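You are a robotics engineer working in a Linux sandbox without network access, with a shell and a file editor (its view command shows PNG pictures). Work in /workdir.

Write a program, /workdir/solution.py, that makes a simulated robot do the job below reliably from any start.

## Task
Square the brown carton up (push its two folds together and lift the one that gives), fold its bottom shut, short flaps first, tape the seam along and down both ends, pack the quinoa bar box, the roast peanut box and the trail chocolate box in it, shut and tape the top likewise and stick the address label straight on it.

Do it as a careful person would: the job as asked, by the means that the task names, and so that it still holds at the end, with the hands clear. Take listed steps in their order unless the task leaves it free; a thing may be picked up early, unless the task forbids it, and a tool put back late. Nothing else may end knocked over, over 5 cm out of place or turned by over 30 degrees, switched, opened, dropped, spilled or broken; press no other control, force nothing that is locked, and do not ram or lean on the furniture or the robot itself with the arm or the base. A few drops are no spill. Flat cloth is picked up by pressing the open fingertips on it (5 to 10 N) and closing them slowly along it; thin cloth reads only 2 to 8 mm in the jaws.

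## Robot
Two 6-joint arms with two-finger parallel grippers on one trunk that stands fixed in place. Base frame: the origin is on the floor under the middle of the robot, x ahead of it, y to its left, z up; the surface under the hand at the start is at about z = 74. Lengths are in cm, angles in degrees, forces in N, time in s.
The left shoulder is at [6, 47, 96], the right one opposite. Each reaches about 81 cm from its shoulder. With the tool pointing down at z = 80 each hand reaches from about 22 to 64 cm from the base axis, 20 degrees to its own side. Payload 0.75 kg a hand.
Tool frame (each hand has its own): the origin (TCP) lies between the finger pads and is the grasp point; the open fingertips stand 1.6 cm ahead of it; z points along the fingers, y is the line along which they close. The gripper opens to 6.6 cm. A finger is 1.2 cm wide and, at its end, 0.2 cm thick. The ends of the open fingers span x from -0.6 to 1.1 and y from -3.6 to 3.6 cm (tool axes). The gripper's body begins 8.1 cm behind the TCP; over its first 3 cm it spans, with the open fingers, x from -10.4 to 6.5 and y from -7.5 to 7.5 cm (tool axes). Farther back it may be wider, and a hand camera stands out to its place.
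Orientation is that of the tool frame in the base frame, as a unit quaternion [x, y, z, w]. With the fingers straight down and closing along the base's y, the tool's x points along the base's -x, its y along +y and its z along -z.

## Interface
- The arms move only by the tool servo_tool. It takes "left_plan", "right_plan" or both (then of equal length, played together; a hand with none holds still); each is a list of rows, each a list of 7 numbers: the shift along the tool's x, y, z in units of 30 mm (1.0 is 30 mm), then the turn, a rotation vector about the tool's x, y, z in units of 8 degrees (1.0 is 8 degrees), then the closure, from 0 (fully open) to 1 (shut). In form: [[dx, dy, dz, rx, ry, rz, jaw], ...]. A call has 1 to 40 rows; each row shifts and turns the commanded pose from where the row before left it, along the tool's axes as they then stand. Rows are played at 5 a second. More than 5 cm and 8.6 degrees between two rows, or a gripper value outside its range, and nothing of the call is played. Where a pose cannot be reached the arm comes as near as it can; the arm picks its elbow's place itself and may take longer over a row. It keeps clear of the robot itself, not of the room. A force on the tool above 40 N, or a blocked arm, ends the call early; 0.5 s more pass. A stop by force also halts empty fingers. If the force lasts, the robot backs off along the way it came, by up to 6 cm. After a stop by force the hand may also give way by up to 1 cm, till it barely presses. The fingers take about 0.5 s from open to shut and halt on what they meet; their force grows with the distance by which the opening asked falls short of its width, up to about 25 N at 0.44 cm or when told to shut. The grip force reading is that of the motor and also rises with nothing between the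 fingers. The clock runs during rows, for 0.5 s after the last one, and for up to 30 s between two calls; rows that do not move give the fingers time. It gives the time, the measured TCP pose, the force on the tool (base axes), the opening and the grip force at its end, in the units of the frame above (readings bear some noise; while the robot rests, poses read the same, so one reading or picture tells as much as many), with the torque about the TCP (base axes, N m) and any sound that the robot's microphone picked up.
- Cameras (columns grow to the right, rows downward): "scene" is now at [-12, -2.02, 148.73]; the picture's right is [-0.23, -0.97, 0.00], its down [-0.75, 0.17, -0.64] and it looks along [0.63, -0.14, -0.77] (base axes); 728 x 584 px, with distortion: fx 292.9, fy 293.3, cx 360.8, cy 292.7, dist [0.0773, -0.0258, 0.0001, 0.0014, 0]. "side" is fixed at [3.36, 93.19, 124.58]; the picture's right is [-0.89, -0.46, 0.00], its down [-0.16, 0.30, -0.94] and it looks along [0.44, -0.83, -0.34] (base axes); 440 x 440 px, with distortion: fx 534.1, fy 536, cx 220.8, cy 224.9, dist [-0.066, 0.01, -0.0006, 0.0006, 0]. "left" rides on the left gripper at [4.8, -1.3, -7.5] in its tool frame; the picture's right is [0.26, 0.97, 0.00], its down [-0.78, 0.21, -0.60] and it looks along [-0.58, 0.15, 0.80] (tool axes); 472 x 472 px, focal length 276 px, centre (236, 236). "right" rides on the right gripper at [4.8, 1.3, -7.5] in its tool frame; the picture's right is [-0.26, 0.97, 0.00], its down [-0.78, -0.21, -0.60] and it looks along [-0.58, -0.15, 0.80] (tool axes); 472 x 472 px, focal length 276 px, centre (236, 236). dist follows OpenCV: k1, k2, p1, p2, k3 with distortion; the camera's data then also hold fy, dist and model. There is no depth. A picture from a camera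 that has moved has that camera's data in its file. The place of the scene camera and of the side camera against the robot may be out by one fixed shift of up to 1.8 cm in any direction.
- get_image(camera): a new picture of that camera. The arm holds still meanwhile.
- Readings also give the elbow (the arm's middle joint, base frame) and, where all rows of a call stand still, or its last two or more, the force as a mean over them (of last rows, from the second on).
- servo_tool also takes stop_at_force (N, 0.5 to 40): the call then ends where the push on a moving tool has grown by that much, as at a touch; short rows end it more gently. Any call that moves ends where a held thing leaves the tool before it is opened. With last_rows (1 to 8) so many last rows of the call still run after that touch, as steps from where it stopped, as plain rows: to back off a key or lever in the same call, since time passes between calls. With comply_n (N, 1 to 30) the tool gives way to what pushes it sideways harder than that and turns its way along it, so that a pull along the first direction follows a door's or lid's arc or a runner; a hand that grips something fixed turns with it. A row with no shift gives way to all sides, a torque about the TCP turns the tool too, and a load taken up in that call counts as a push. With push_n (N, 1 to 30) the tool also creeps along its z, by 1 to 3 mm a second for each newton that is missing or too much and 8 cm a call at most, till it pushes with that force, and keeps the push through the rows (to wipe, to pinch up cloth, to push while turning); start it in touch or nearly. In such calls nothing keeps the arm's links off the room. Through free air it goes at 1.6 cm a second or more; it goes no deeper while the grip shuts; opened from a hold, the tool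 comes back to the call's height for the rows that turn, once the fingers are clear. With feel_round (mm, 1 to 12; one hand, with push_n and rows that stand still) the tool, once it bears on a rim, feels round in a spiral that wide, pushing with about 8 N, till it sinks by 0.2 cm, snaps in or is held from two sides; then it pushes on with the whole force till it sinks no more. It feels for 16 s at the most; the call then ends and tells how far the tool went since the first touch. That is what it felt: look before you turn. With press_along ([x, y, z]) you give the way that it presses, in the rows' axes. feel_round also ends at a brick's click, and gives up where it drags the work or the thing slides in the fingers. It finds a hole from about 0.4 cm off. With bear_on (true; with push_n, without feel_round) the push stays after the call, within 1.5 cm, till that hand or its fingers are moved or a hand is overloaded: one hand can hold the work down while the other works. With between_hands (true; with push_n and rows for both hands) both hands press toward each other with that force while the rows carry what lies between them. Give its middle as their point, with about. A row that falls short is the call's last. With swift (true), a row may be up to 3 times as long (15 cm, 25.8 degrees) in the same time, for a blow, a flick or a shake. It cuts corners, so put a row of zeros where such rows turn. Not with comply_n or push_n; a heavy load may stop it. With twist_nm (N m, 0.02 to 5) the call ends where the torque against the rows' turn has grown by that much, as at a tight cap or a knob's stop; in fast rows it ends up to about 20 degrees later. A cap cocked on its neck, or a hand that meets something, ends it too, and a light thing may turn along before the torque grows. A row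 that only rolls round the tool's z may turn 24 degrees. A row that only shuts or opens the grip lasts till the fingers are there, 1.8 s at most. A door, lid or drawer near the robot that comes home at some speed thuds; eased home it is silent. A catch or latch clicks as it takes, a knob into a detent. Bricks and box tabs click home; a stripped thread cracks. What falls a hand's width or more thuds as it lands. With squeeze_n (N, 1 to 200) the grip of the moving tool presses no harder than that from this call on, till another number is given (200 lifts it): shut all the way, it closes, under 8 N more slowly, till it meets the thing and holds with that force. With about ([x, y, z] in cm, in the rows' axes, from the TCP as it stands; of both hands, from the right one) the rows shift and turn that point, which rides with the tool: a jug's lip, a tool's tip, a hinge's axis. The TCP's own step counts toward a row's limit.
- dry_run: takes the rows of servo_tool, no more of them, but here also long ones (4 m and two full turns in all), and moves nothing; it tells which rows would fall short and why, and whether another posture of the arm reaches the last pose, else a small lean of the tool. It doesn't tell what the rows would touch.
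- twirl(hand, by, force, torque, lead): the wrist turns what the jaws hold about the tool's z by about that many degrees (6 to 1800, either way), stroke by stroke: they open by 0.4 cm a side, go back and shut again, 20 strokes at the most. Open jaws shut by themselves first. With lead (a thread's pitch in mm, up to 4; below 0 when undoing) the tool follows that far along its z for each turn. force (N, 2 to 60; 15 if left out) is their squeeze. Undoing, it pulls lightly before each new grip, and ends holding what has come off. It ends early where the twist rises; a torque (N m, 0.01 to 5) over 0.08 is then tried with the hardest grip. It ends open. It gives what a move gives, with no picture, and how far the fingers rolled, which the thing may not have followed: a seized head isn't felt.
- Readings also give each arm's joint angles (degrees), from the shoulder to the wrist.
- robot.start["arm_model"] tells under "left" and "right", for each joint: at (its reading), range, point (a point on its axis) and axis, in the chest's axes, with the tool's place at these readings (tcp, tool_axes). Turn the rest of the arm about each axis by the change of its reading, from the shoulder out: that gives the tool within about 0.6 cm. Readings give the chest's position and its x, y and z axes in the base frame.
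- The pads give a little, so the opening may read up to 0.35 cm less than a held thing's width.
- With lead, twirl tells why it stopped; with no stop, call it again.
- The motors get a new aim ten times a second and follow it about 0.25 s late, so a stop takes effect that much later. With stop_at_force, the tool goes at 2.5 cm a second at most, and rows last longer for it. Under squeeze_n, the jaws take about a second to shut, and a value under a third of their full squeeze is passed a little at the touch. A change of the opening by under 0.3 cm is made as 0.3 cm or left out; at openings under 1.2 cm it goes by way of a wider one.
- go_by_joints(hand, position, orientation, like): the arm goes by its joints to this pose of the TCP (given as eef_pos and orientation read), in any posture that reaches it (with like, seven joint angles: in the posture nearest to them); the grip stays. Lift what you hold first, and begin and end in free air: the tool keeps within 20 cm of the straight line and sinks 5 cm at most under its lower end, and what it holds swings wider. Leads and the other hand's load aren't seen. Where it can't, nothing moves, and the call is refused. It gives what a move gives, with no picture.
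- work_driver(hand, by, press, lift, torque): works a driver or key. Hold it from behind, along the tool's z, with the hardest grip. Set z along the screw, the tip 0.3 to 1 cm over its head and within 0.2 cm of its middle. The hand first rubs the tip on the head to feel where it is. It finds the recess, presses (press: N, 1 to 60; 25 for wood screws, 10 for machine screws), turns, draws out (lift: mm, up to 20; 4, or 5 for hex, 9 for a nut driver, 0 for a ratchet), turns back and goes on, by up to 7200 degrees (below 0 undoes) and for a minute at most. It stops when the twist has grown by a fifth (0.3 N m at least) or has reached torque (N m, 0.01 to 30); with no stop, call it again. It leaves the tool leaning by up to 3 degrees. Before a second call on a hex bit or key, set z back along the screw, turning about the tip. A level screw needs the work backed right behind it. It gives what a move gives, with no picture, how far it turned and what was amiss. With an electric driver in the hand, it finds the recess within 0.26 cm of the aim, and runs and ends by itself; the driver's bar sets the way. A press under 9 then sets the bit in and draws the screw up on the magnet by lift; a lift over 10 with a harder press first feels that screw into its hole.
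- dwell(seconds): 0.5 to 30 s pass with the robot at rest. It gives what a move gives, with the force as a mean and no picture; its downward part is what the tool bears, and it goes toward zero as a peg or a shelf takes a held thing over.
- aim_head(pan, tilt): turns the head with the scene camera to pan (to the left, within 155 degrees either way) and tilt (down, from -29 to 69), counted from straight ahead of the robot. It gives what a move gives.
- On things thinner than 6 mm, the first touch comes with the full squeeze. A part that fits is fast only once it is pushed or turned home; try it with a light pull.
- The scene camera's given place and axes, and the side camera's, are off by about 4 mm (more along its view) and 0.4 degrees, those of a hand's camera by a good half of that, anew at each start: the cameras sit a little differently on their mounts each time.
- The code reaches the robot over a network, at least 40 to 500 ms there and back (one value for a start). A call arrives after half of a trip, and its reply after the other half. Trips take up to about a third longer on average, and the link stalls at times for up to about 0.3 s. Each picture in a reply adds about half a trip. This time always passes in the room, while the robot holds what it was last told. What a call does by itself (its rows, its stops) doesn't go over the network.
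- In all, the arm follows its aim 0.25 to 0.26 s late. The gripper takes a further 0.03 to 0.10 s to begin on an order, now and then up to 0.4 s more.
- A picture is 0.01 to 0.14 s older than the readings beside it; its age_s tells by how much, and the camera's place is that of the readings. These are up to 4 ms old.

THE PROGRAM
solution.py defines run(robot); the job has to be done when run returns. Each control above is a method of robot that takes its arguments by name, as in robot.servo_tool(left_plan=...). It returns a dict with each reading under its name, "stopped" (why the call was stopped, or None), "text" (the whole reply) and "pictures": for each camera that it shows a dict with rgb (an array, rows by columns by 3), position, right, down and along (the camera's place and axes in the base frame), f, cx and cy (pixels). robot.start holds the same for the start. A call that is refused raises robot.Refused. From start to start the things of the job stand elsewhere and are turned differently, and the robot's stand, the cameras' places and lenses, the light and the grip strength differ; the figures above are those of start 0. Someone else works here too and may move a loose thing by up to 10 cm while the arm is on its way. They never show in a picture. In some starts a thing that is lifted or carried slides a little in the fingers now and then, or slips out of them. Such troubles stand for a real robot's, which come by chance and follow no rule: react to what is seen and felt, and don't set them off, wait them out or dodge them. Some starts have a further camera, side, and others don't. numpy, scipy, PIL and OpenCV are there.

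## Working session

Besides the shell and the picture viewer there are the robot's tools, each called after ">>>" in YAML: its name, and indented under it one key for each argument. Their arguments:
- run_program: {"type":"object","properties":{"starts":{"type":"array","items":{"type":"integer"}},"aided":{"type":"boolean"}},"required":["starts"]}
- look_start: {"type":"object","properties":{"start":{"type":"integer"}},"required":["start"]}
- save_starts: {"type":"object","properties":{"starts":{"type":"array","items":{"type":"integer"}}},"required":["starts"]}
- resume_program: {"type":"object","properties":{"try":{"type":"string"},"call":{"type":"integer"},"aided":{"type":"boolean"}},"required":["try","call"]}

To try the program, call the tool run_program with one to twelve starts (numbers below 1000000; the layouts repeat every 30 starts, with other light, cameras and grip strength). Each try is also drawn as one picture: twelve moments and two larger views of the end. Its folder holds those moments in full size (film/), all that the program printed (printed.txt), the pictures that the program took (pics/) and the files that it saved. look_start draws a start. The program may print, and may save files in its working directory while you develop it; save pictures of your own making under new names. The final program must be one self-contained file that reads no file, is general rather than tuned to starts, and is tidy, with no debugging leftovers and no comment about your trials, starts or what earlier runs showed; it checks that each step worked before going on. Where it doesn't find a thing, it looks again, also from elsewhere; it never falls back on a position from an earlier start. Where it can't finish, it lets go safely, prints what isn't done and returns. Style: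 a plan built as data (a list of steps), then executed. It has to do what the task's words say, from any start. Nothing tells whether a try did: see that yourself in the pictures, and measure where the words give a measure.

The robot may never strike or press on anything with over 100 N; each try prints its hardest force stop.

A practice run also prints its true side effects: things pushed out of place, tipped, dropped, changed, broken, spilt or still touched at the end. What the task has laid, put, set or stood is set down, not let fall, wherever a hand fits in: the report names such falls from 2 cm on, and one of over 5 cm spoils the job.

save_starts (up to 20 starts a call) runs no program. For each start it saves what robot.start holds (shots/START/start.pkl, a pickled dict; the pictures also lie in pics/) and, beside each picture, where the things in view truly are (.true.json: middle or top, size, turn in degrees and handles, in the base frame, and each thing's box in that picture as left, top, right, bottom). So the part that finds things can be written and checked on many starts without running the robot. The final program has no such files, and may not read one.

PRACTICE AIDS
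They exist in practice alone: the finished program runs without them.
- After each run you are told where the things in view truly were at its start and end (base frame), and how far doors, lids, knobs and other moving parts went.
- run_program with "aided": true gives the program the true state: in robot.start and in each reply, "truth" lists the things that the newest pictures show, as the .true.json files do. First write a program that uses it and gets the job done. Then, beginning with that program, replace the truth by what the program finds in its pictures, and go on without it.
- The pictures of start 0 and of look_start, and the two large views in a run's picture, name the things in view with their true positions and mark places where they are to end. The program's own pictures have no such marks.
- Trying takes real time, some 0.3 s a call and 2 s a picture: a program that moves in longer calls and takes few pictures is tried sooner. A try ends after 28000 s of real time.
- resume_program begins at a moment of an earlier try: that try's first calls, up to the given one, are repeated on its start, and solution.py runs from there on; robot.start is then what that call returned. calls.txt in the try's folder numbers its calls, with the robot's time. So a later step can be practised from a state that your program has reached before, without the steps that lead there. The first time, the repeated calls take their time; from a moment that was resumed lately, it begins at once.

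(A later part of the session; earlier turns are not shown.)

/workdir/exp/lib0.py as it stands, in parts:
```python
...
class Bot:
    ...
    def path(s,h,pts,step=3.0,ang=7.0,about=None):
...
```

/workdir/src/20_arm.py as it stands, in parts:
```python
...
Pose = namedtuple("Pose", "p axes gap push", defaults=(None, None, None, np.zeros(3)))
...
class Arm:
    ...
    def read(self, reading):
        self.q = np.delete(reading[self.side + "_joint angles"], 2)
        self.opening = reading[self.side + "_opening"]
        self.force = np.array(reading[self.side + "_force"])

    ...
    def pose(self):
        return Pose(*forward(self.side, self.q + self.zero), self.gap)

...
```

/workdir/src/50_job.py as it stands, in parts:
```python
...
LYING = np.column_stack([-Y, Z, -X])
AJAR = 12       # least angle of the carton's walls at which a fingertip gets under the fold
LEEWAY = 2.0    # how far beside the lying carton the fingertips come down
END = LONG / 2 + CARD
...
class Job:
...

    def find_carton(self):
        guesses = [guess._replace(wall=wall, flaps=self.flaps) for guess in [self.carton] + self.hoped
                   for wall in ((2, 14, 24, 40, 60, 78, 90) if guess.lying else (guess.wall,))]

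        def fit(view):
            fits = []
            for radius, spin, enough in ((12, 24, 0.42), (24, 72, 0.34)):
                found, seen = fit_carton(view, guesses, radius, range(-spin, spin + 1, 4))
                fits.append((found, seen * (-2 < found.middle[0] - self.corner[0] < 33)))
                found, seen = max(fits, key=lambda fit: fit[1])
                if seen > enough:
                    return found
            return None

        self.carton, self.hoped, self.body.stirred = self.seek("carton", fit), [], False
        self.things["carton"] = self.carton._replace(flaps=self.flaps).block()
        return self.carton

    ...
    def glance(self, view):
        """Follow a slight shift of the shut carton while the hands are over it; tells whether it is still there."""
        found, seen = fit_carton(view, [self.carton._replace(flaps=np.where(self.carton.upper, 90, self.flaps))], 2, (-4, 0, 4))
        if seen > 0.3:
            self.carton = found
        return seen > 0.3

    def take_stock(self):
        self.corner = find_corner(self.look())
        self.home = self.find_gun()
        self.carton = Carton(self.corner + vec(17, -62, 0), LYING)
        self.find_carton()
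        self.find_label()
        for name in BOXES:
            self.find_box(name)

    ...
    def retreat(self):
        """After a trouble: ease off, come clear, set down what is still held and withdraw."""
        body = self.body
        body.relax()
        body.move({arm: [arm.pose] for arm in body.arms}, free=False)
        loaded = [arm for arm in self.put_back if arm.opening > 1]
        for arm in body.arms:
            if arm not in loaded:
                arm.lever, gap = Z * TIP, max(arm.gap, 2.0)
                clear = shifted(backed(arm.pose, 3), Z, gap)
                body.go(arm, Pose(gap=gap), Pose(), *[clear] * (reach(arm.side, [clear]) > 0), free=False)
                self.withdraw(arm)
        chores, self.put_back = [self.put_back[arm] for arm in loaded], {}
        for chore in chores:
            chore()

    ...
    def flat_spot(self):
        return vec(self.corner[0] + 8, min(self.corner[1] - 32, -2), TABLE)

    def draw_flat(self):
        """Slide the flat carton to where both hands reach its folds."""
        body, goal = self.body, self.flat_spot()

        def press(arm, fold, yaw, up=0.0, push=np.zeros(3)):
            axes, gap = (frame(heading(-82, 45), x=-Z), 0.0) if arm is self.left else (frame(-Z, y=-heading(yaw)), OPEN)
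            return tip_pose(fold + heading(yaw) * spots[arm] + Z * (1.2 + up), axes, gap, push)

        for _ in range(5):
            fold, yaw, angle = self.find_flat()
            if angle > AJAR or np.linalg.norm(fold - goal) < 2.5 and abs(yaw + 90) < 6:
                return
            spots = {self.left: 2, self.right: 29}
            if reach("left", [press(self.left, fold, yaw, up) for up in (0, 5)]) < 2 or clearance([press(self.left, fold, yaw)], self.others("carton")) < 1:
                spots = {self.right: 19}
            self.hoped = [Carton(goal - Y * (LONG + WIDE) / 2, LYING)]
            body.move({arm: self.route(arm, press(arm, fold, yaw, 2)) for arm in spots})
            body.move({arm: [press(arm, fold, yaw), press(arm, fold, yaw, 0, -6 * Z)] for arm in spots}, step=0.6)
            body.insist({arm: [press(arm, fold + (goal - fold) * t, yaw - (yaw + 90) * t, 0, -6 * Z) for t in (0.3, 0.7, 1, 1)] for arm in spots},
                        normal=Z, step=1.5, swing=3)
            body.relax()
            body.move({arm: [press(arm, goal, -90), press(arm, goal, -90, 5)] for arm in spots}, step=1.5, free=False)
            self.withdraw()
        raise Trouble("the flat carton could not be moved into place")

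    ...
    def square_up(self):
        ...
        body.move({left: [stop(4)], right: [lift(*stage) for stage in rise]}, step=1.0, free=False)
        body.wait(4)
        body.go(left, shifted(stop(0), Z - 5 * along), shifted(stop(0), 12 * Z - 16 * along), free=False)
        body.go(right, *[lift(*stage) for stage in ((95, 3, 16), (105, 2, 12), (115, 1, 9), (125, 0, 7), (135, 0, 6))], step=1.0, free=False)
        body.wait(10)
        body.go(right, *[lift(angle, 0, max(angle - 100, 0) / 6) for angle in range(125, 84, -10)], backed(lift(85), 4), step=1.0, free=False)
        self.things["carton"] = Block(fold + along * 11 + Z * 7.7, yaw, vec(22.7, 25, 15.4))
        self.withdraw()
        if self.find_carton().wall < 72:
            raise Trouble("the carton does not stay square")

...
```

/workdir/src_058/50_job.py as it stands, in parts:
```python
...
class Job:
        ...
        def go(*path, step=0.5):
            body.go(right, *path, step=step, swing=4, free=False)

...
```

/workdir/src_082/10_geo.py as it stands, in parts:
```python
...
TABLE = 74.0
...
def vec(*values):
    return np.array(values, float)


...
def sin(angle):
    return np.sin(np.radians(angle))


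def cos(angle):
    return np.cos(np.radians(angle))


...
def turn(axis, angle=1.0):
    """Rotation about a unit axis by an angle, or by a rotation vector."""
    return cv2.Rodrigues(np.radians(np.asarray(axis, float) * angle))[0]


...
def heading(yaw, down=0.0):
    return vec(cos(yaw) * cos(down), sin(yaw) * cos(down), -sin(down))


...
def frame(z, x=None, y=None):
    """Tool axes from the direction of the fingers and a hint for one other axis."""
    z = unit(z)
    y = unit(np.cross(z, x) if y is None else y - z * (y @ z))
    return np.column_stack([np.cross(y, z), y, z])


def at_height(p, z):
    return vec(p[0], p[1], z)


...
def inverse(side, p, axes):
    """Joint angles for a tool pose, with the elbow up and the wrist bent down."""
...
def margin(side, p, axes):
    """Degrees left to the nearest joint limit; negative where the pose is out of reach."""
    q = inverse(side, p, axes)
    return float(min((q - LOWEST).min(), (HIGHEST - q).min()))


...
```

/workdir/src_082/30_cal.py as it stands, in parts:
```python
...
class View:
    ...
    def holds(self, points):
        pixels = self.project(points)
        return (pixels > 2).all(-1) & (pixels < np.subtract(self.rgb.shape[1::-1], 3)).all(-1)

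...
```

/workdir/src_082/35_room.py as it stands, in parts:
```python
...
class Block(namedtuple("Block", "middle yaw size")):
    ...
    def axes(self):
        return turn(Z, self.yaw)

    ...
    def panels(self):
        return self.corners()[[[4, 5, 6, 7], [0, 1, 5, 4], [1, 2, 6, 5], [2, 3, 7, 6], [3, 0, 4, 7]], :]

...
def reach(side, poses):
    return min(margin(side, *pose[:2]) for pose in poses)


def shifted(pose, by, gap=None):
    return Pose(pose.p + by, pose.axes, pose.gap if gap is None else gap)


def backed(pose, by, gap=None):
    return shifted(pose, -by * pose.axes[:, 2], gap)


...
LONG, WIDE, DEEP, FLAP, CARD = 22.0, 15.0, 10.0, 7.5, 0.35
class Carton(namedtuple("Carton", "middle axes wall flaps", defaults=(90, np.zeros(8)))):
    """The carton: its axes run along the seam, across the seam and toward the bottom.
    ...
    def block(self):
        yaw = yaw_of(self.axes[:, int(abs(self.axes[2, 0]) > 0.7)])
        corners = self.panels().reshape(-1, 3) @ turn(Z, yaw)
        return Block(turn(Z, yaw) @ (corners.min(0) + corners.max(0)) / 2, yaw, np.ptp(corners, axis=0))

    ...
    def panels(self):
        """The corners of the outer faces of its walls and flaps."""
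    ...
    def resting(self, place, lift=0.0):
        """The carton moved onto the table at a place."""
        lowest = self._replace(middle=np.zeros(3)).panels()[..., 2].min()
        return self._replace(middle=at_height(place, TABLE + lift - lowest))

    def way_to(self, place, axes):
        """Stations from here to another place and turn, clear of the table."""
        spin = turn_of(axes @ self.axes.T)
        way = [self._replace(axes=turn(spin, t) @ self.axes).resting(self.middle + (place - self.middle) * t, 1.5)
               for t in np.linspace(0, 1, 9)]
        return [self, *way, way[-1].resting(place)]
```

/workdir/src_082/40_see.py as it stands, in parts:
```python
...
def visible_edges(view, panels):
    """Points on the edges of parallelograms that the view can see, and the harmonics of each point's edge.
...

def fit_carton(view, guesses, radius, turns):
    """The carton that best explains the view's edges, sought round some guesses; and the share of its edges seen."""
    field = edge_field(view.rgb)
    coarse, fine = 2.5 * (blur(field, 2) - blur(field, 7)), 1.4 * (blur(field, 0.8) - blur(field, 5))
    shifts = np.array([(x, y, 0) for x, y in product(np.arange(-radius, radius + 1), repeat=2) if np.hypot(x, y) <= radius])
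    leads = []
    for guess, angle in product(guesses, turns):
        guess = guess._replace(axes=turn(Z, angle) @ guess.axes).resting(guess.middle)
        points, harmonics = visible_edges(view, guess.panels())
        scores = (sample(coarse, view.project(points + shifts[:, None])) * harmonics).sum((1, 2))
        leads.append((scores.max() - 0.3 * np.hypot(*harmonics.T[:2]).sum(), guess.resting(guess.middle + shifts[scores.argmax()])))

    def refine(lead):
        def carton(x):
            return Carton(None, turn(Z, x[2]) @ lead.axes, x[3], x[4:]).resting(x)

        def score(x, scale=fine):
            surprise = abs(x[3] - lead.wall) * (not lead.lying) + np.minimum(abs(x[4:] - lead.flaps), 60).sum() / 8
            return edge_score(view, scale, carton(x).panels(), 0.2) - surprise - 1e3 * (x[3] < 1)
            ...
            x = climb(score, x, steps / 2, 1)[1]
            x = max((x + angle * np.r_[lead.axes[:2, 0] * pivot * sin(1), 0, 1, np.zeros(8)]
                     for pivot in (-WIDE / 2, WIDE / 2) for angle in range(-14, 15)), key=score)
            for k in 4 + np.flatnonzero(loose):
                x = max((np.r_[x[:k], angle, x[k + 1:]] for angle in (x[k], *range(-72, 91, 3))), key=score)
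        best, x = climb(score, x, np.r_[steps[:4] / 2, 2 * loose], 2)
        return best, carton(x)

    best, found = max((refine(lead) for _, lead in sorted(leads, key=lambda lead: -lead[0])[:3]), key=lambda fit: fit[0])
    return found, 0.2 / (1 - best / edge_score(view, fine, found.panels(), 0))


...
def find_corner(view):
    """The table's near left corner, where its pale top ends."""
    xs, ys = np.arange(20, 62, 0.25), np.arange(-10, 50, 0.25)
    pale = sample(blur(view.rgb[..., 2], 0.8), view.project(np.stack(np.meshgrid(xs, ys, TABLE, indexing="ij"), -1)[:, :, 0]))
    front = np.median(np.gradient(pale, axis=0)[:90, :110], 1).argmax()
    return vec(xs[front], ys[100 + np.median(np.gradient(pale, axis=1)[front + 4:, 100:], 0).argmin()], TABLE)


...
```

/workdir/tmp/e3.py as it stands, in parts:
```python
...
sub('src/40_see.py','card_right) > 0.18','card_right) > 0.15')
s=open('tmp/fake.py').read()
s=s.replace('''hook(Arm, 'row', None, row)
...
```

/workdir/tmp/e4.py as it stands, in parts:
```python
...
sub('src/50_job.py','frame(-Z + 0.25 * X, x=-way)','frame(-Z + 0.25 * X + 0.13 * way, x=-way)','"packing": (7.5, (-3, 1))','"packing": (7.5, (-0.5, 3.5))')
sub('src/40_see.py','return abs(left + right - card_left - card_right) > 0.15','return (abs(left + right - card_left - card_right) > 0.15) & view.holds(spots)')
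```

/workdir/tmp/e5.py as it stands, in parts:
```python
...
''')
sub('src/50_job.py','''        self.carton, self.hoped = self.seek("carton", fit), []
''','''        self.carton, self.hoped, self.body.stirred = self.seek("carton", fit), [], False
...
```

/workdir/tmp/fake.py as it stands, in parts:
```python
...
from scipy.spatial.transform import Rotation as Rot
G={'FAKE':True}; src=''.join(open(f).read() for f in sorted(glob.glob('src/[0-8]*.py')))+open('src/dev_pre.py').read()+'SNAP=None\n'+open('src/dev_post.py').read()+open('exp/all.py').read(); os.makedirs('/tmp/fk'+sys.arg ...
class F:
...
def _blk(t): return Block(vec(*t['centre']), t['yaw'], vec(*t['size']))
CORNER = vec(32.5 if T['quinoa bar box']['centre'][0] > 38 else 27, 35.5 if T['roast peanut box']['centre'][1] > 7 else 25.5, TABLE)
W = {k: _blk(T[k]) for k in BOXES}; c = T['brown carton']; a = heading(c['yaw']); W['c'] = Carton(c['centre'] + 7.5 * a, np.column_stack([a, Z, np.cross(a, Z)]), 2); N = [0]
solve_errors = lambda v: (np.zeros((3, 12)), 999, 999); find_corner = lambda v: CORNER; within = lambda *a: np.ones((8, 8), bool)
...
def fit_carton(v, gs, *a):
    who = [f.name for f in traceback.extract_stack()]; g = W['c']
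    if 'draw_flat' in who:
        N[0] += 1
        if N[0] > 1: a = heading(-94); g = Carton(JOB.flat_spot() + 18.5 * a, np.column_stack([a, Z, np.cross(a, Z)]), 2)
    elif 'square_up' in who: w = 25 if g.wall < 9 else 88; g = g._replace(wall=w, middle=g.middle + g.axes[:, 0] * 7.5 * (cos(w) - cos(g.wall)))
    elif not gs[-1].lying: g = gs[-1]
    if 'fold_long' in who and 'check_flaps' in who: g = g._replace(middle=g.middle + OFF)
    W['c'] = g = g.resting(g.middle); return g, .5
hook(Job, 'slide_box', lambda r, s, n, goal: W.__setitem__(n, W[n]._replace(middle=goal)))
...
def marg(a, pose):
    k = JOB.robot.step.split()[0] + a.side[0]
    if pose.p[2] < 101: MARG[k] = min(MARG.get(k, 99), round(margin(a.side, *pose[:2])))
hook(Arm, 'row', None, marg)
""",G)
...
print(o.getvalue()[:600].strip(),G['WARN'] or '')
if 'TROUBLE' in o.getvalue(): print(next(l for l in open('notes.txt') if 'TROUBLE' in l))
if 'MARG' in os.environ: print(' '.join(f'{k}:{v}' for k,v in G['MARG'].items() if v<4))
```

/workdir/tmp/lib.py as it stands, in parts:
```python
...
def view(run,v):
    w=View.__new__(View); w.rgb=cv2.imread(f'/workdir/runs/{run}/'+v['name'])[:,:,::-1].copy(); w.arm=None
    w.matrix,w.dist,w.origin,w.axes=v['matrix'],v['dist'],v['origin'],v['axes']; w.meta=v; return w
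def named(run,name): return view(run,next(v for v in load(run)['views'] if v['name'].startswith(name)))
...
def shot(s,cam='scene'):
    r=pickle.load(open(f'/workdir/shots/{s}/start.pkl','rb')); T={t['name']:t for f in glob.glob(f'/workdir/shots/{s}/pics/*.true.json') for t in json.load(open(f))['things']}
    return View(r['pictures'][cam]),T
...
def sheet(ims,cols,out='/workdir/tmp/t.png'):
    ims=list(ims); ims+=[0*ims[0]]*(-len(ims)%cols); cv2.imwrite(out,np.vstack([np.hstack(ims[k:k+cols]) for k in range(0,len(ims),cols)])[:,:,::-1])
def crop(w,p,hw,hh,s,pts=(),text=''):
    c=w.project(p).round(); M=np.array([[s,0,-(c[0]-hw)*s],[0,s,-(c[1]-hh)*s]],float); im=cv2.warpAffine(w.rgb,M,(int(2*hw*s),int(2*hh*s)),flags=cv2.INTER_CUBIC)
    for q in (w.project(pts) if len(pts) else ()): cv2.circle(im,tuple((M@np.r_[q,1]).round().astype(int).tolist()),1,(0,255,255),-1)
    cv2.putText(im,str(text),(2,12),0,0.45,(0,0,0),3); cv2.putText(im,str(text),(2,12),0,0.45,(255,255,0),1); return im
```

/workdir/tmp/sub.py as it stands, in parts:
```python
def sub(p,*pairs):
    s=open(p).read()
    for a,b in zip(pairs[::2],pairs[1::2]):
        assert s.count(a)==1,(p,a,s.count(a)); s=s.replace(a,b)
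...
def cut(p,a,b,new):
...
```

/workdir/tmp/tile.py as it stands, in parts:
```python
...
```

View /workdir/runs/082_start12/film.png

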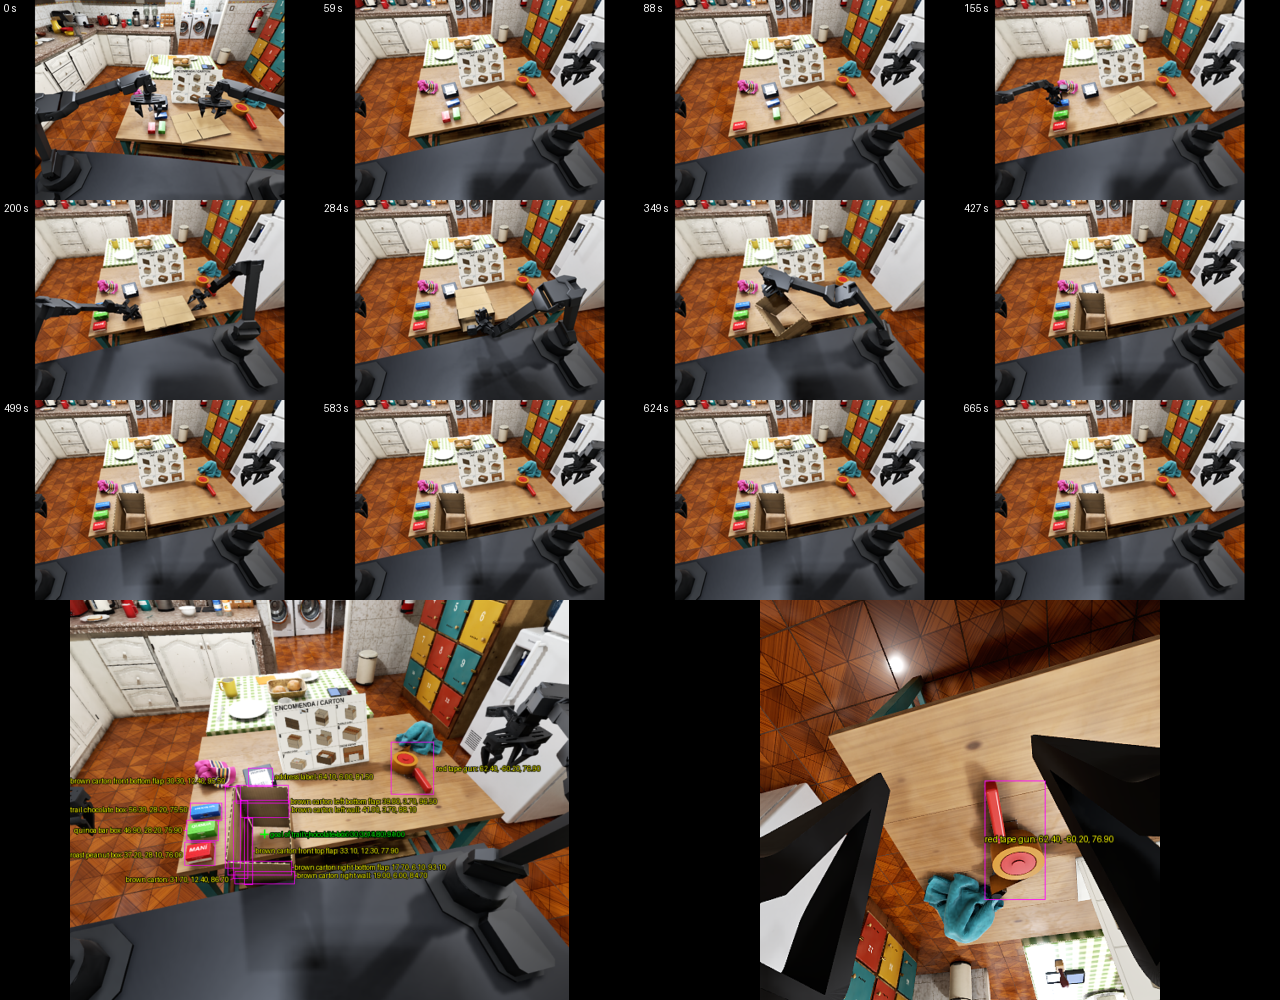

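```bash
cd /workdir/runs/082_start12 && python3 ../../tmp/tile.py ../../tmp/a.png 4 2 111s.png@260,240,430,400 115strouble.png@260,240,430,400 121s.png@260,240,430,400 134s.png@260,240,430,400; cd ../..; cat > tmp/su.py <<'E'
import sys; sys.path.insert(0,'tmp')
from lib import *
for mid,wall,spot in (((41,-9.7),92,(40,3.5)),((41,-12),88,(40,3.5)),((36.5,-14.6),89,(34.5,-0.5))):
    carton=Carton(vec(*mid,0),LYING,wall); carton=carton.resting(carton.middle)
    stations = [place._replace(axes=turn(Z, np.interp(k, [3, 9], [0, -96])) @ place.axes) for k, place in enumerate(carton.way_to(vec(*spot,0), turn(Z, -90)))]
    grip = Pose(heading(carton.wall) * WIDE / 2 + vec(0, CARD / 2, DEEP / 2 + FLAP - 2.2), frame(-Z, x=X) @ turn(Y, -18), 0.0)
    first, *poses = [place.holds(grip) for place in stations[:1] + stations[3:]]
    first = first._replace(axes=turn(carton.axes[:, 0], -18) @ first.axes)
    for p in [backed(first,5),first]+poses+[backed(poses[-1],5)]: print(p.p,inverse('right',*p[:2]),round(margin('right',*p[:2])))
    print()
E
python3 tmp/su.py
```

```text
(320, 1360, 3)
[ 26.2 -11.   91. ] [  85.9   17.7  132.  -101.1   63.8   64.6] 40
[30.7 -9.4 89.5] [  78.1   22.7  127.3 -108.6   60.1   66. ] 44
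[34.2 -6.1 98.6] [ 73.   12.7 114.5 -93.4  48.7  38.7] 41
[ 36.6  -3.3 101.1] [ 72.   20.6  89.6 -64.   60.1  18.1] 46
[ 39.1  -1.9 102.6] [ 68.6  31.1  63.9 -47.7  76.3  11.3] 36
[ 41.   -1.8 103.1] [ 64.5  42.4  38.6 -37.4  92.4  13.1] 15
[ 41.9  -2.5 102.5] [ 60.7  50.9  20.1 -29.3 104.   22.6] -4
[ 41.3  -3.5 100.9] [ 58.1  42.7  36.7 -20.8  96.   43.3] 13
[39.5 -4.2 98.3] [ 57.9  33.1  58.1 -16.3  81.1  65.3] 34
[39.5 -4.2 96.8] [ 57.9  33.2  60.6 -16.4  78.4  66.1] 34
[ 37.9  -4.  101.6] [ 59.4  31.5  54.4 -16.4  86.5  65.4] 30

[ 26.2 -13.8  91. ] [  85.5   14.7  138.1 -102.9   64.2   67.9] 34
[ 30.7 -12.3  89.5] [  76.9   19.9  133.3 -111.5   60.7   69.7] 39
[34.2 -8.4 98.6] [ 71.9   9.4 119.4 -95.6  47.9  40.9] 40
[ 36.4  -5.3 101.1] [ 71.4  17.2  94.8 -65.1  58.8  19.7] 50
[ 38.8  -3.5 102.6] [ 68.2  27.5  69.9 -48.1  74.4  12.9] 40
[ 40.6  -3.  103.1] [ 64.3  37.9  46.7 -37.3  89.4  15.2] 23
[ 41.4  -3.3 102.5] [ 60.7  44.5  32.4 -28.7  98.8  25.5] 8
[ 40.8  -3.9 100.9] [ 58.4  40.3  41.  -20.8  94.3  44.2] 17
[38.9 -4.1 98.3] [ 58.4  32.5  59.  -16.4  80.8  65.9] 34
[38.9 -4.1 96.8] [ 58.4  32.7  61.6 -16.5  78.2  66.7] 34
[ 37.4  -3.9 101.6] [ 60.   31.   55.4 -16.4  86.2  66. ] 31

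[ 21.7 -16.3  91. ] [ 95.5  12.1 143.2 -94.7  69.   69.8] 29
[ 26.2 -14.7  89.5] [  85.3   16.9  140.  -105.1   65.2   72.4] 32
[ 29.4 -11.2  98.6] [ 78.8   3.2 128.  -92.8  53.4  43.6] 44
[ 31.6  -8.3 101.1] [ 76.8  10.  105.4 -65.8  61.9  25.6] 54
[ 33.9  -6.7 102.6] [ 72.6  18.1  84.7 -49.3  74.   20.1] 47
[ 35.6  -6.4 103.1] [ 68.   24.6  69.1 -37.8  84.4  23.6] 37
[ 36.3  -6.9 102.5] [ 63.9  27.   63.  -28.5  88.9  34.6] 32
[ 35.6  -7.7 100.9] [ 61.4  24.2  68.5 -21.   84.7  51. ] 36
[33.6 -8.1 98.3] [ 61.5  19.   80.8 -17.3  73.8  71.5] 47
[33.6 -8.1 96.8] [ 61.5  19.6  82.9 -17.5  71.3  72.3] 47
[ 32.   -8.  101.6] [ 63.4  17.1  77.5 -17.1  79.4  71.7] 42
```

View /workdir/tmp/a.png

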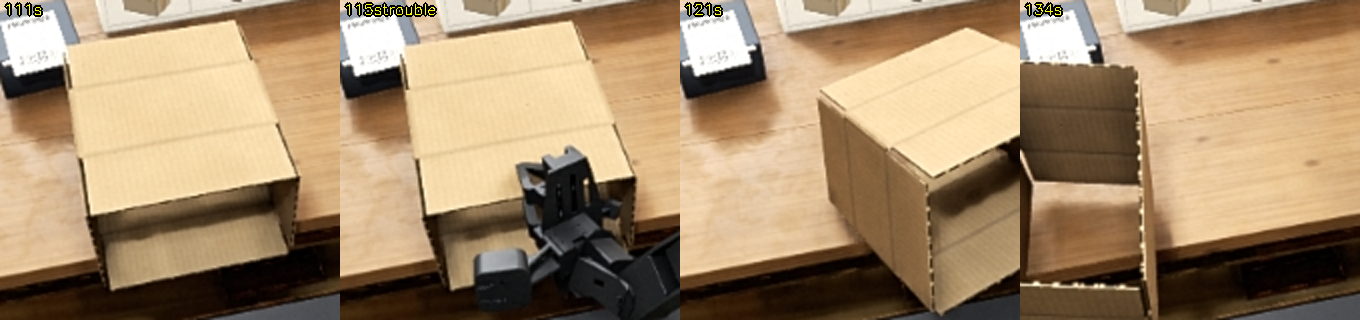

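```bash
cd /workdir && cat > tmp/ranges.py <<'E'
import sys; sys.path.insert(0,'tmp')
from lib import *
for s in range(12):
    v,T=shot(s); c=find_corner(v)
    print(s,c[:2],*['%s %s %d |'%(k.split()[-2][:3],(vec(*T[k]['centre'])-c)[:2],T[k]['yaw']) for k in ('brown carton','quinoa bar box','roast peanut box','trail chocolate box','address label','red tape gun') if k in T])
E
python3 tmp/ranges.py; cat tmp/refit.py; cat exp/all.py
```

```text
0 [26.5 24.8] bro [ 17.2 -55.4] -99 | bar [  9.3 -33.5] -24 | pea [  9.6 -23.6] 1 | cho [ 21.1 -28.4] -84 | add [ 33.3 -27.1] -124 |
1 [31.8 25.2] bro [ 19.1 -56.8] -96 | bar [  8.6 -34. ] -3 | pea [  9.4 -23.4] 18 | cho [ 19.  -31.2] -93 | add [ 29.  -30.1] -82 | tap [ 27.  -95.2] 14 |
2 [33.8 34. ] bro [ 18.5 -58. ] -74 | bar [  8.5 -33.7] 27 | pea [  8.9 -23.3] -6 | cho [ 19.4 -29.2] -102 | add [ 29.2 -28.2] -72 |
3 [33.8 36.5] bro [ 17.6 -52.8] -88 | bar [  7.5 -34.3] -38 | pea [  8.  -23.7] -13 | cho [ 19.2 -31.1] -83 | add [ 29. -32.] -84 | tap [ 17.5 -86.1] 15 |
4 [34.  35.2] bro [ 12.1 -51.2] -96 | bar [  7.3 -34.5] 9 | pea [  8.8 -24.8] 8 | cho [ 19.1 -27.2] -100 | add [ 28.7 -29.8] -95 |
5 [28.  26.2] bro [ 19.  -54.9] -92 | bar [  9.6 -35.9] 20 | pea [ 10.  -22.9] 20 | cho [ 18.8 -31.2] -90 | add [ 28.  -32.5] -85 | tap [ 28.2 -95.3] -6 |
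6 [27.5 25.8] bar [ 10.2 -32.1] 12 | pea [ 10.9 -23.4] 4 | cho [ 20.7 -29.9] -84 | add [ 31.9 -26.4] -120 |
7 [32. 36.] bro [ 16.3 -53. ] -77 | bar [  7.9 -33.6] -1 | pea [  8.9 -24.8] 28 | cho [ 21.7 -29.6] -91 | add [ 33.1 -27.4] -127 |
8 [31.8 35.2] bar [  8.8 -31.4] 8 | pea [ 10.5 -23.2] 3 | cho [ 21.  -27.9] -66 | add [ 32.5 -26.4] -109 |
9 [28.8 26. ] bar [  7.5 -33. ] 14 | pea [  8.5 -24.6] 9 | cho [ 17.1 -31.5] -86 | add [ 27.5 -29.9] -106 | tap [ 20.5 -88.9] 3 |
10 [31.8 34. ] bro [ 21.5 -51. ] -101 | bar [  9.  -31.4] -1 | pea [ 10.  -21.2] -19 | cho [ 20.8 -30. ] -67 | add [ 31.5 -29.3] -74 |
11 [32.2 37. ] bar [  9.6 -36.9] -12 | pea [  9.5 -25. ] 17 | cho [ 20.6 -31.7] -85 | add [ 29.5 -31.3] -101 | tap [ 23.1 -93.6] 6 |
# refit.py RUN [names]: replay find_carton on saved views
exec(open('tmp/lib.py').read()); import time
run=sys.argv[1]; D=load(run)
def un(v): return globals()[v[0]](*map(un,v[1:])) if isinstance(v,tuple) and v and isinstance(v[0],str) and v[0][0].isupper() else {k:un(x) for k,x in v.items()} if isinstance(v,dict) else [un(x) for x in v] if isinstance(v,list) else v
_f=fit_carton
def fit_carton(*a):
    t=time.time(); r=_f(*a); print('   r',a[2],r[0].middle,'yaw %.0f wall %.0f q %.2f  %.1fs'%(r[0].block().yaw,r[0].wall,r[1],time.time()-t)); return r
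for v in D['views']:
    if v['name'][:3] in sys.argv[2:]:
        j=Job.__new__(Job); j.__dict__.update(un(v['world'])); w=view(run,v); j.seek=lambda n,f: f(w) or 1/0
        print(v['name'],v['truth'].get('brown carton',{}).get('centre'))
        try: print('  ->',j.find_carton().middle)
        except ZeroDivisionError: print('  -> none')
def dev(job):
    steps(job, int(FROM) if SNAP else 0)
```

```bash
cd /workdir && cat > tmp/e6.py <<'E'
import sys; sys.path.insert(0,'tmp')
from sub import *
J='src/50_job.py'
cut(J,'    def find_carton(','        self.carton, self.hoped, self.body.stirred','''    def find_carton(self):
        guesses = [guess._replace(wall=wall, flaps=self.flaps) for guess in [self.carton] + self.hoped
                   for wall in ((2, 14, 24, 40, 60, 78, 90) if guess.lying and guess.wall < SQUARED else (guess.wall,))]

        def fit(view):
            fits = []
            for radius, spin, enough in ((12, 24, 0.42), (24, 72, 0.34)):
                fits.append(fit_carton(view, guesses, radius, range(-spin, spin + 1, 4), self.corner[0]))
                found, seen = max(fits, key=lambda fit: fit[1])
                if seen > (enough if view.arm is None else 0.48):
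                    return found
            return None

''')
sub(J,'2, (-4, 0, 4))','2, (-4, 0, 4), self.corner[0])','wall < 72:','wall < SQUARED:','''LEEWAY = 2.0 ''','''SQUARED = 72    # least angle of its walls once it has been squared up
LEEWAY = 2.0 ''',
'''                clear = shifted(backed(arm.pose, 3), Z, gap)
                body.go(arm, Pose(gap=gap), Pose(), *[clear] * (reach(arm.side, [clear]) > 0), free=False)
''','''                clear = [shifted(backed(arm.pose, back), Z * back / 6, gap) for back in (3, 6)]
                body.go(arm, Pose(gap=gap), Pose(), *[pose for pose in clear if reach(arm.side, [pose]) > 0], free=False)
''',
'''        stations = [place._replace(axes=turn(Z, np.interp(k, [3, 9], [0, -96])) @ place.axes)
''','''        stations = [Carton(place.middle - 4 * Y * sin(18 * k), turn(Z, np.interp(k, [3, 9], [0, -96])) @ place.axes, place.wall)
''')
sub('src/40_see.py','''def fit_carton(view, guesses, radius, turns):
    """The carton that best explains the view's edges, sought round some guesses; and the share of its edges seen."""
''','''def fit_carton(view, guesses, radius, turns, front):
    """The carton that best explains the view's edges, and the share of its edges seen.

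    It is sought round some guesses, on a table whose front edge is given.
    """
''','''        leads.append((scores.max()''','''        scores[abs(guess.middle[0] + shifts[:, 0] - front - 15) > 15] = 0
        leads.append((scores.max()''','key=lambda lead: -lead[0])[:3])','key=lambda lead: -lead[0])[:max(3, radius // 4)])')
E
python3 tmp/e6.py; python3 tmp/refit.py 082_start12 031 110 121 124 134 137 140
```

```text
031s.png None
   r 12 [ 52.7 -31.   81.8] yaw -72 wall 93 q 0.22  0.8s
   r 24 [ 40.5 -28.9  81.8] yaw -162 wall 85 q 0.28  2.4s
  -> none
110s.png None
   r 12 [41.  -9.8 81.8] yaw -90 wall 92 q 0.48  1.3sTraceback (most recent call last):
  File "/workdir/tmp/refit.py", line 12, in <module>
    try: print('  ->',j.find_carton().middle)
                      ~~~~~~~~~~~~~^^
  File "<string>", line 913, in find_carton
AttributeError: 'Job' object has no attribute 'body'
```

```bash
cd /workdir && python3 - <<'E'
import sys; sys.path.insert(0,'tmp')
from sub import *
sub('src/50_job.py','vec(17, -62, 0), LYING)','vec(17, -62, 0), LYING, 2)','(LONG + WIDE) / 2, LYING)','(LONG + WIDE) / 2, LYING, 2)')
sub('tmp/refit.py',"w=view(run,v);","w=view(run,v); w.arm=v['side']; j.body=w; j.carton=j.carton._replace(wall=2) if j.carton.middle[2]==74 else j.carton;")
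E
python3 tmp/refit.py 082_start12 031 110 121 124 134 137 140
```

```text
031s.png None
   r 12 [ 50.1 -24.2  74.5] yaw -72 wall 1 q 0.55  1.2s
  -> [ 50.1 -24.2  74.5]
110s.png None
   r 12 [41.  -9.8 81.8] yaw -90 wall 92 q 0.48  1.2s
  -> [41.  -9.8 81.8]
121s.png None
   r 12 [33.5  2.4 86.5] yaw 174 wall 96 q 0.28  1.2s
   r 24 [33.5  2.4 86.5] yaw 174 wall 96 q 0.28  4.5s
  -> none
124l.png None
   r 12 [51.9  4.5 86.5] yaw 158 wall 100 q 0.22  1.7s
   r 24 [64.1  2.1 86.5] yaw 160 wall 101 q 0.32  3.5s
  -> none
134s.png None
   r 12 [35.4 -7.  76. ] yaw -96 wall 12 q 0.29  1.3s
   r 24 [35.4 -7.  76. ] yaw -96 wall 12 q 0.29  9.4s
  -> none
137l.png None
   r 12 [52.7  7.5 86.5] yaw 162 wall 54 q 0.24  1.3s
   r 24 [60.1  4.5 86.5] yaw 162 wall 61 q 0.32  5.3s
  -> none
140r.png None
   r 12 [37.1 -9.  76.5] yaw -90 wall 16 q 0.26  1.0s
   r 24 [60.8 -5.9 86.5] yaw -162 wall 56 q 0.31  5.9s
  -> none
```

```bash
cd /workdir && cat > tmp/r2.py <<'E'
import sys; sys.path.insert(0,'tmp')
from lib import *
w=named('082_start12','121'); c=Carton(*w.meta['world']['carton'][1:]); ims=[]
for mid in ((42,-20),(44,-24)):
  for a in (20,30,40):
    g=c._replace(middle=vec(*mid,81.8),axes=turn(Z,a)@c.axes,flaps=np.zeros(8))
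    f,q=fit_carton(w,[g],6,(-4,0,4),32.5); print(f.middle,f.block().yaw,f.wall,q)
    ims.append(crop(w,vec(42,-18,80),70,70,2.5,visible_edges(w,f.panels())[0],round(q,2)))
sheet(ims,3)
E
python3 tmp/r2.py
```

```text
[ 43.3 -18.3  81.8] -71.5 89.5 0.25332627065834007
[ 44.4 -21.1  81.8] -71.00000000000001 96.0 0.21505810408899698
[ 45.7 -18.1  81.8] -52.50000000000001 90.75 0.18492870805562095
[ 44.4 -21.1  81.8] -71.0 96.0 0.21505810408899706
[ 44.4 -21.1  81.8] -71.00000000000001 96.0 0.21505810408899698
[ 39.8 -22.6  81.8] -48.75 91.0 0.17710728122718614
```

View /workdir/tmp/t.png

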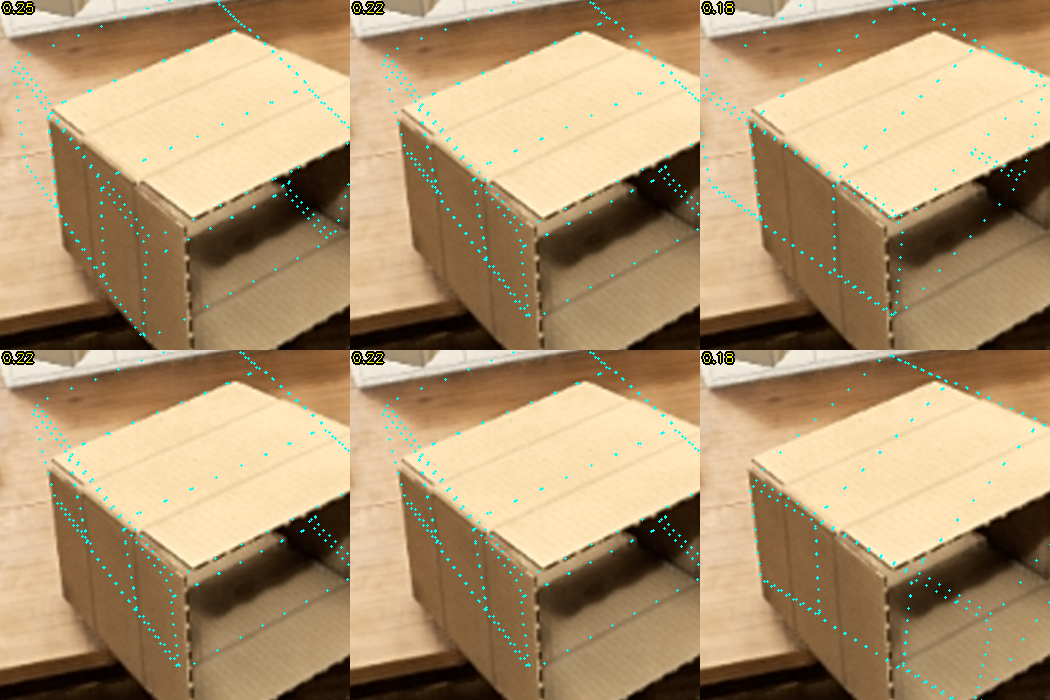

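```bash
cd /workdir && sed -i 's/((42,-20),(44,-24))/((35,-17),(33,-20))/; s/(20,30,40)/(14,20,26)/; s/,32.5)/,20)/' tmp/r2.py && echo "print(w.meta['world']['corner'])" >> tmp/r2.py && python3 tmp/r2.py
```

```text
[ 36.2 -20.5  81.8] -72.75 89.75 0.23171187741768062
[ 36.2 -20.5  81.8] -72.75 89.75 0.231396604337334
[ 36.2 -20.5  81.8] -72.5 89.5 0.2302232514053778
[ 36.2 -20.5  81.8] -72.75 89.75 0.23171187741768062
[ 36.2 -20.5  81.8] -72.75 89.75 0.231396604337334
[ 36.2 -20.5  81.8] -72.5 89.5 0.2302232514053778
[33.  35.5 74. ]
```

View /workdir/tmp/t.png

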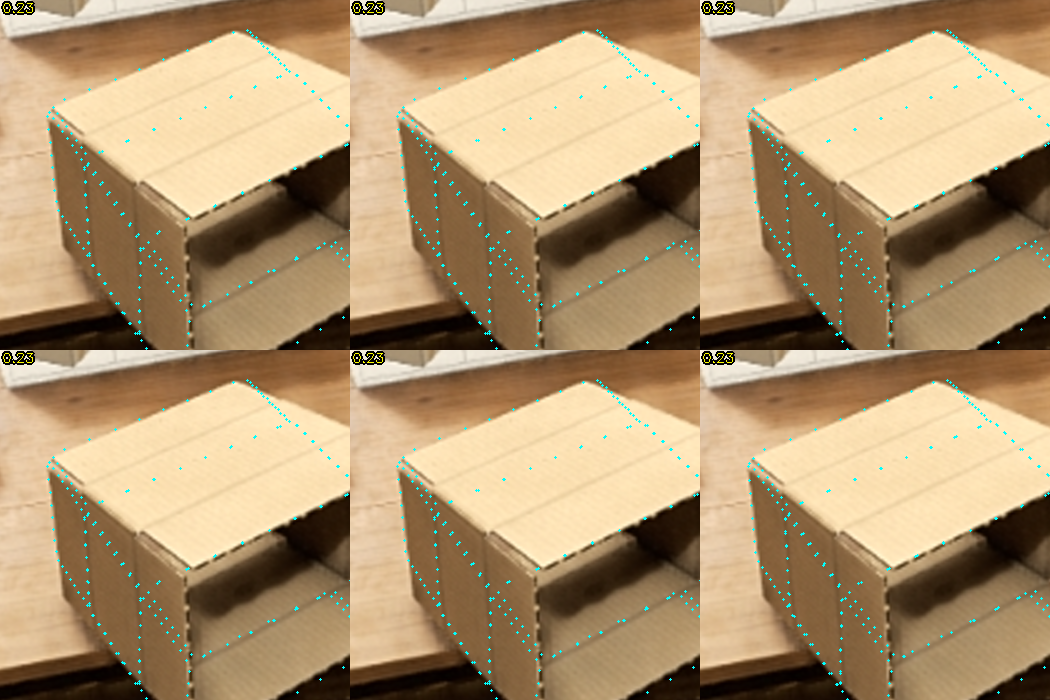

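```bash
cd /workdir && python3 - <<'E'
s=open('tmp/fake.py').read()
s=s.replace('''W = {k: _blk(T[k])''','''import os; SEED = os.environ.get('SEED'); RNG = np.random.default_rng(int(SEED or 0)); U = lambda a, b=None: RNG.uniform(*((-a, a) if b is None else (a, b))) * bool(SEED)
if SEED:
    CORNER = vec(*[(27, 25.5), (32.5, 25.5), (32.5, 35.5)][int(SEED) % 3], TABLE) + vec(U(0.7), U(0.7), 0)
    for k, (x0, x1, y0, y1, a0, a1) in {'brown carton': (12, 22, -58, -51, -106, -70), 'quinoa bar box': (8, 11, -36, -31, -40, 30), 'roast peanut box': (8, 11, -25, -22, -25, 30),
            'trail chocolate box': (19, 22, -32, -27, -110, -65), 'address label': (28, 33.5, -32, -26, -128, -70), 'red tape gun': (18, 30, -96, -86, -10, 18)}.items():
        T[k] = dict(T[k], centre=at_height(CORNER + vec(U(x0, x1), U(y0, y1), 0), T[k]['centre'][2]), yaw=U(a0, a1))
def jitter(g, d, a, w=0): return g._replace(middle=g.middle + d * U(0, 1) ** 0.5 * heading(U(180)), axes=turn(Z, U(a)) @ g.axes, wall=89 + U(w) if w else g.wall)
W = {k: _blk(T[k])''')
s=s.replace("a = heading(-94); g = Carton(JOB.flat_spot() + 18.5 * a,","a = heading(-90 + U(5.5)); g = Carton(JOB.flat_spot() + vec(U(1.6), U(1.6), 0) + 18.5 * a,")
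s=s.replace("else 88; g = g._replace(wall=w, middle=g.middle + g.axes[:, 0] * 7.5 * (cos(w) - cos(g.wall)))","else 89 + U(5); g = jitter(g._replace(wall=w, middle=g.middle + g.axes[:, 0] * (7.5 * (cos(w) - cos(g.wall)) - 1.8)), 0.7, 1.5)")
s=s.replace("    W['c'] = g = g.resting","""    if 'check_turned' in who: g = jitter(gs[-1], 1.5, 5, 4)
    if 'swing' in who and JOB.hoped: g = jitter(g, 1.4, 3, 4)
    if 'check_flaps' in who: g = jitter(g, 2.5, 4) if 'fold_short' in who else jitter(g, 1.2, 3)
    W['c'] = g = g.resting""")
s=s.replace("if pose.p[2] < 101: MARG","MARG")
s=s.replace("os.makedirs('/tmp/fk'+sys.argv[1],exist_ok=True); os.chdir('/tmp/fk'+sys.argv[1])","D='/tmp/fk'+sys.argv[1]+os.environ.get('SEED',''); os.makedirs(D,exist_ok=True); os.chdir(D)")
s=s.replace("print(next(l for l in open('notes.txt') if 'TROUBLE' in l))","L=list(open('notes.txt')); k=next(k for k,l in enumerate(L) if 'TROUBLE' in l); print(G['CORNER'],[l for l in L[:k] if ' carton [' in l][-1][:60], L[k].split('[(')[1][:260])")
open('tmp/fake.py','w').write(s)
open('tmp/mc.sh','w').write('''export OMP_NUM_THREADS=1; seq $1 $2 | xargs -P2 -I{} sh -c 'echo "{}: $(SEED={} python3 tmp/fake.py 1 2>&1 | cut -c1-400 | grep -v "^end at call.*26 stick_label $" | tail -5)"' | grep -v ": $"\n''')
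E
time sh tmp/mc.sh 1 36
```

```text
5: Traceback (most recent call last):
  File "/workdir/tmp/fake.py", line 81, in <module>
    if 'TROUBLE' in o.getvalue(): L=list(open('notes.txt')); k=next(k for k,l in enumerate(L) if 'TROUBLE' in l); print(G['CORNER'],[l for l in L[:k] if ' carton [' in l][-1][:60], L[k].split('[(')[1][:260])
                                                                                                                                    ~~~~~~~~~~~~~~~~~~~~~~~~~~~~~~~~~~~~~~^^^^
IndexError: list index out of range
11: Traceback (most recent call last):
  File "/workdir/tmp/fake.py", line 81, in <module>
    if 'TROUBLE' in o.getvalue(): L=list(open('notes.txt')); k=next(k for k,l in enumerate(L) if 'TROUBLE' in l); print(G['CORNER'],[l for l in L[:k] if ' carton [' in l][-1][:60], L[k].split('[(')[1][:260])
                                                                                                                                    ~~~~~~~~~~~~~~~~~~~~~~~~~~~~~~~~~~~~~~^^^^
IndexError: list index out of range
13: Traceback (most recent call last):
  File "/workdir/tmp/fake.py", line 81, in <module>
    if 'TROUBLE' in o.getvalue(): L=list(open('notes.txt')); k=next(k for k,l in enumerate(L) if 'TROUBLE' in l); print(G['CORNER'],[l for l in L[:k] if ' carton [' in l][-1][:60], L[k].split('[(')[1][:260])
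                                                                                                                                    ~~~~~~~~~~~~~~~~~~~~~~~~~~~~~~~~~~~~~~^^^^
IndexError: list index out of range
15: end at call 521 26 stick_label {('4 set_aside', 'right', 'feeder'): 0.3}
25: Traceback (most recent call last):
  File "/workdir/tmp/fake.py", line 81, in <module>
    if 'TROUBLE' in o.getvalue(): L=list(open('notes.txt')); k=next(k for k,l in enumerate(L) if 'TROUBLE' in l); print(G['CORNER'],[l for l in L[:k] if ' carton [' in l][-1][:60], L[k].split('[(')[1][:260])
                                                                                                                                    ~~~~~~~~~~~~~~~~~~~~~~~~~~~~~~~~~~~~~~^^^^
IndexError: list index out of range
31: Traceback (most recent call last):
  File "/workdir/tmp/fake.py", line 81, in <module>
    if 'TROUBLE' in o.getvalue(): L=list(open('notes.txt')); k=next(k for k,l in enumerate(L) if 'TROUBLE' in l); print(G['CORNER'],[l for l in L[:k] if ' carton [' in l][-1][:60], L[k].split('[(')[1][:260])
                                                                                                                                    ~~~~~~~~~~~~~~~~~~~~~~~~~~~~~~~~~~~~~~^^^^
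IndexError: list index out of range
real	2m15.900s
user	4m17.539s
sys	0m1.877s
```

```bash
cd /workdir && for s in 5 11 13 25 31; do grep -B1 -m2 TROUBLE /tmp/fk1$s/notes.txt | cut -c1-300; tail -1 /tmp/fk1$s/notes.txt | cut -c1-80; echo; done; sed -i "s/\[l for l in L\[:k\] if ' carton \[' in l\]\[-1\]\[:60\]/G['FIRST'][0]/; s/^hook(Arm, 'row', None, marg)/hook(Arm, 'row', None, marg); FIRST = []; hook(Trouble, '__init__', lambda *a: FIRST.append((JOB.carton.middle, round(JOB.carton.seam[1]))))/" tmp/fake.py
```

```text
#215 -- 13 tape the bottom
#219 TROUBLE the right arm cannot reach that far [('tape', ''), ('take_gun', ''), ('go', '')] L lag[0. 0. 0.] F[-1. -0.  0.] R lag[0. 0. 0.] F[0. 0. 0.]
#229 TROUBLE the right arm cannot reach that far [('tape', ''), ('take_gun', ''), ('go', '')] L lag[0. 0. 0.] F[-1. -0.  0.] R lag[0. 0. 0.] F[0. 0. 0.]
#249 TROUBLE the right arm cannot reach that far [('tape', ''), ('take_gun', '')

#249    (12.5, 0.0, 50.0) 0.5 roller [12.5  0.5  1.2] true [-53.9  14.1 -20.8] [0. 0. 0.] 0.0 rip, snap
#249 TROUBLE the right arm cannot reach that far [('new', ''), ('steer', ''), ('insist', '')] L lag[0. 0. 0.] F[-1. -0.  0.] R lag[0. 0. 0.] F[0. 0. 0.]
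--
#291    (12.5, 0.0, 50.0) 0.5 roller [12.5  0.5  1.2] true [-53.9  14.1 -20.8] [0. 0. 0.] 0.0 rip, snap
#291 TROUBLE the right arm cannot reach that far [('new', ''), ('steer', ''), ('insist', '')] L lag[0. 0. 0.] F[-1. -0.  0.] R lag[0. 0. 0.] F[0. 0. 0.]
#375 TROUBLE the right arm cannot reach that far [('new', ''), ('steer', ''), ('

#249    (12.5, 0.0, 50.0) 0.5 roller [12.5  0.5  1.2] true [-54.4  14.8 -20.9] [0. 0. 0.] 0.0 rip, snap
#249 TROUBLE the right arm cannot reach that far [('new', ''), ('steer', ''), ('insist', '')] L lag[0. 0. 0.] F[-1. -0.  0.] R lag[0. 0. 0.] F[0. 0. 0.]
--
#291    (12.5, 0.0, 50.0) 0.5 roller [12.5  0.5  1.2] true [-54.4  14.8 -20.9] [0. 0. 0.] 0.0 rip, snap
#291 TROUBLE the right arm cannot reach that far [('new', ''), ('steer', ''), ('insist', '')] L lag[0. 0. 0.] F[-1. -0.  0.] R lag[0. 0. 0.] F[0. 0. 0.]
#375 TROUBLE the right arm cannot reach that far [('new', ''), ('steer', ''), ('

#270    (12.5, 0.0, 50.0) 0.5 roller [12.5  0.5  1.2] true [-55.6  11.3 -20.8] [0. 0. 0.] 0.0 rip, snap
#270 TROUBLE the right arm cannot reach that far [('new', ''), ('steer', ''), ('insist', '')] L lag[0. 0. 0.] F[-1. -0.  0.] R lag[0. 0. 0.] F[0. 0. 0.]
--
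#313    (12.5, 0.0, 50.0) 0.5 roller [12.5  0.5  1.2] true [-55.6  11.3 -20.8] [0. 0. 0.] 0.0 rip, snap
#313 TROUBLE the right arm cannot reach that far [('new', ''), ('steer', ''), ('insist', '')] L lag[0. 0. 0.] F[-1. -0.  0.] R lag[0. 0. 0.] F[0. 0. 0.]
#399 TROUBLE the right arm cannot reach that far [('new', ''), ('steer', ''), ('

#65 -- 4 move the trail chocolate box out of the way
#67 TROUBLE the left arm cannot reach that far [('new', ''), ('slide_box', ''), ('go', '')] L lag[0. 0. 0.] F[-1. -0.  0.] R lag[0. 0. 0.] F[0. 0. 0.]
#74 TROUBLE the left arm cannot reach that far [('new', ''), ('slide_box', ''), ('go', '')] L lag[0. 0. 0.] F[-1. -0.  0.] R lag[0. 0. 0.] F[0. 0. 0.]
#88 TROUBLE the left arm cannot reach that far [('new', ''), ('slide_box', ''), 
```

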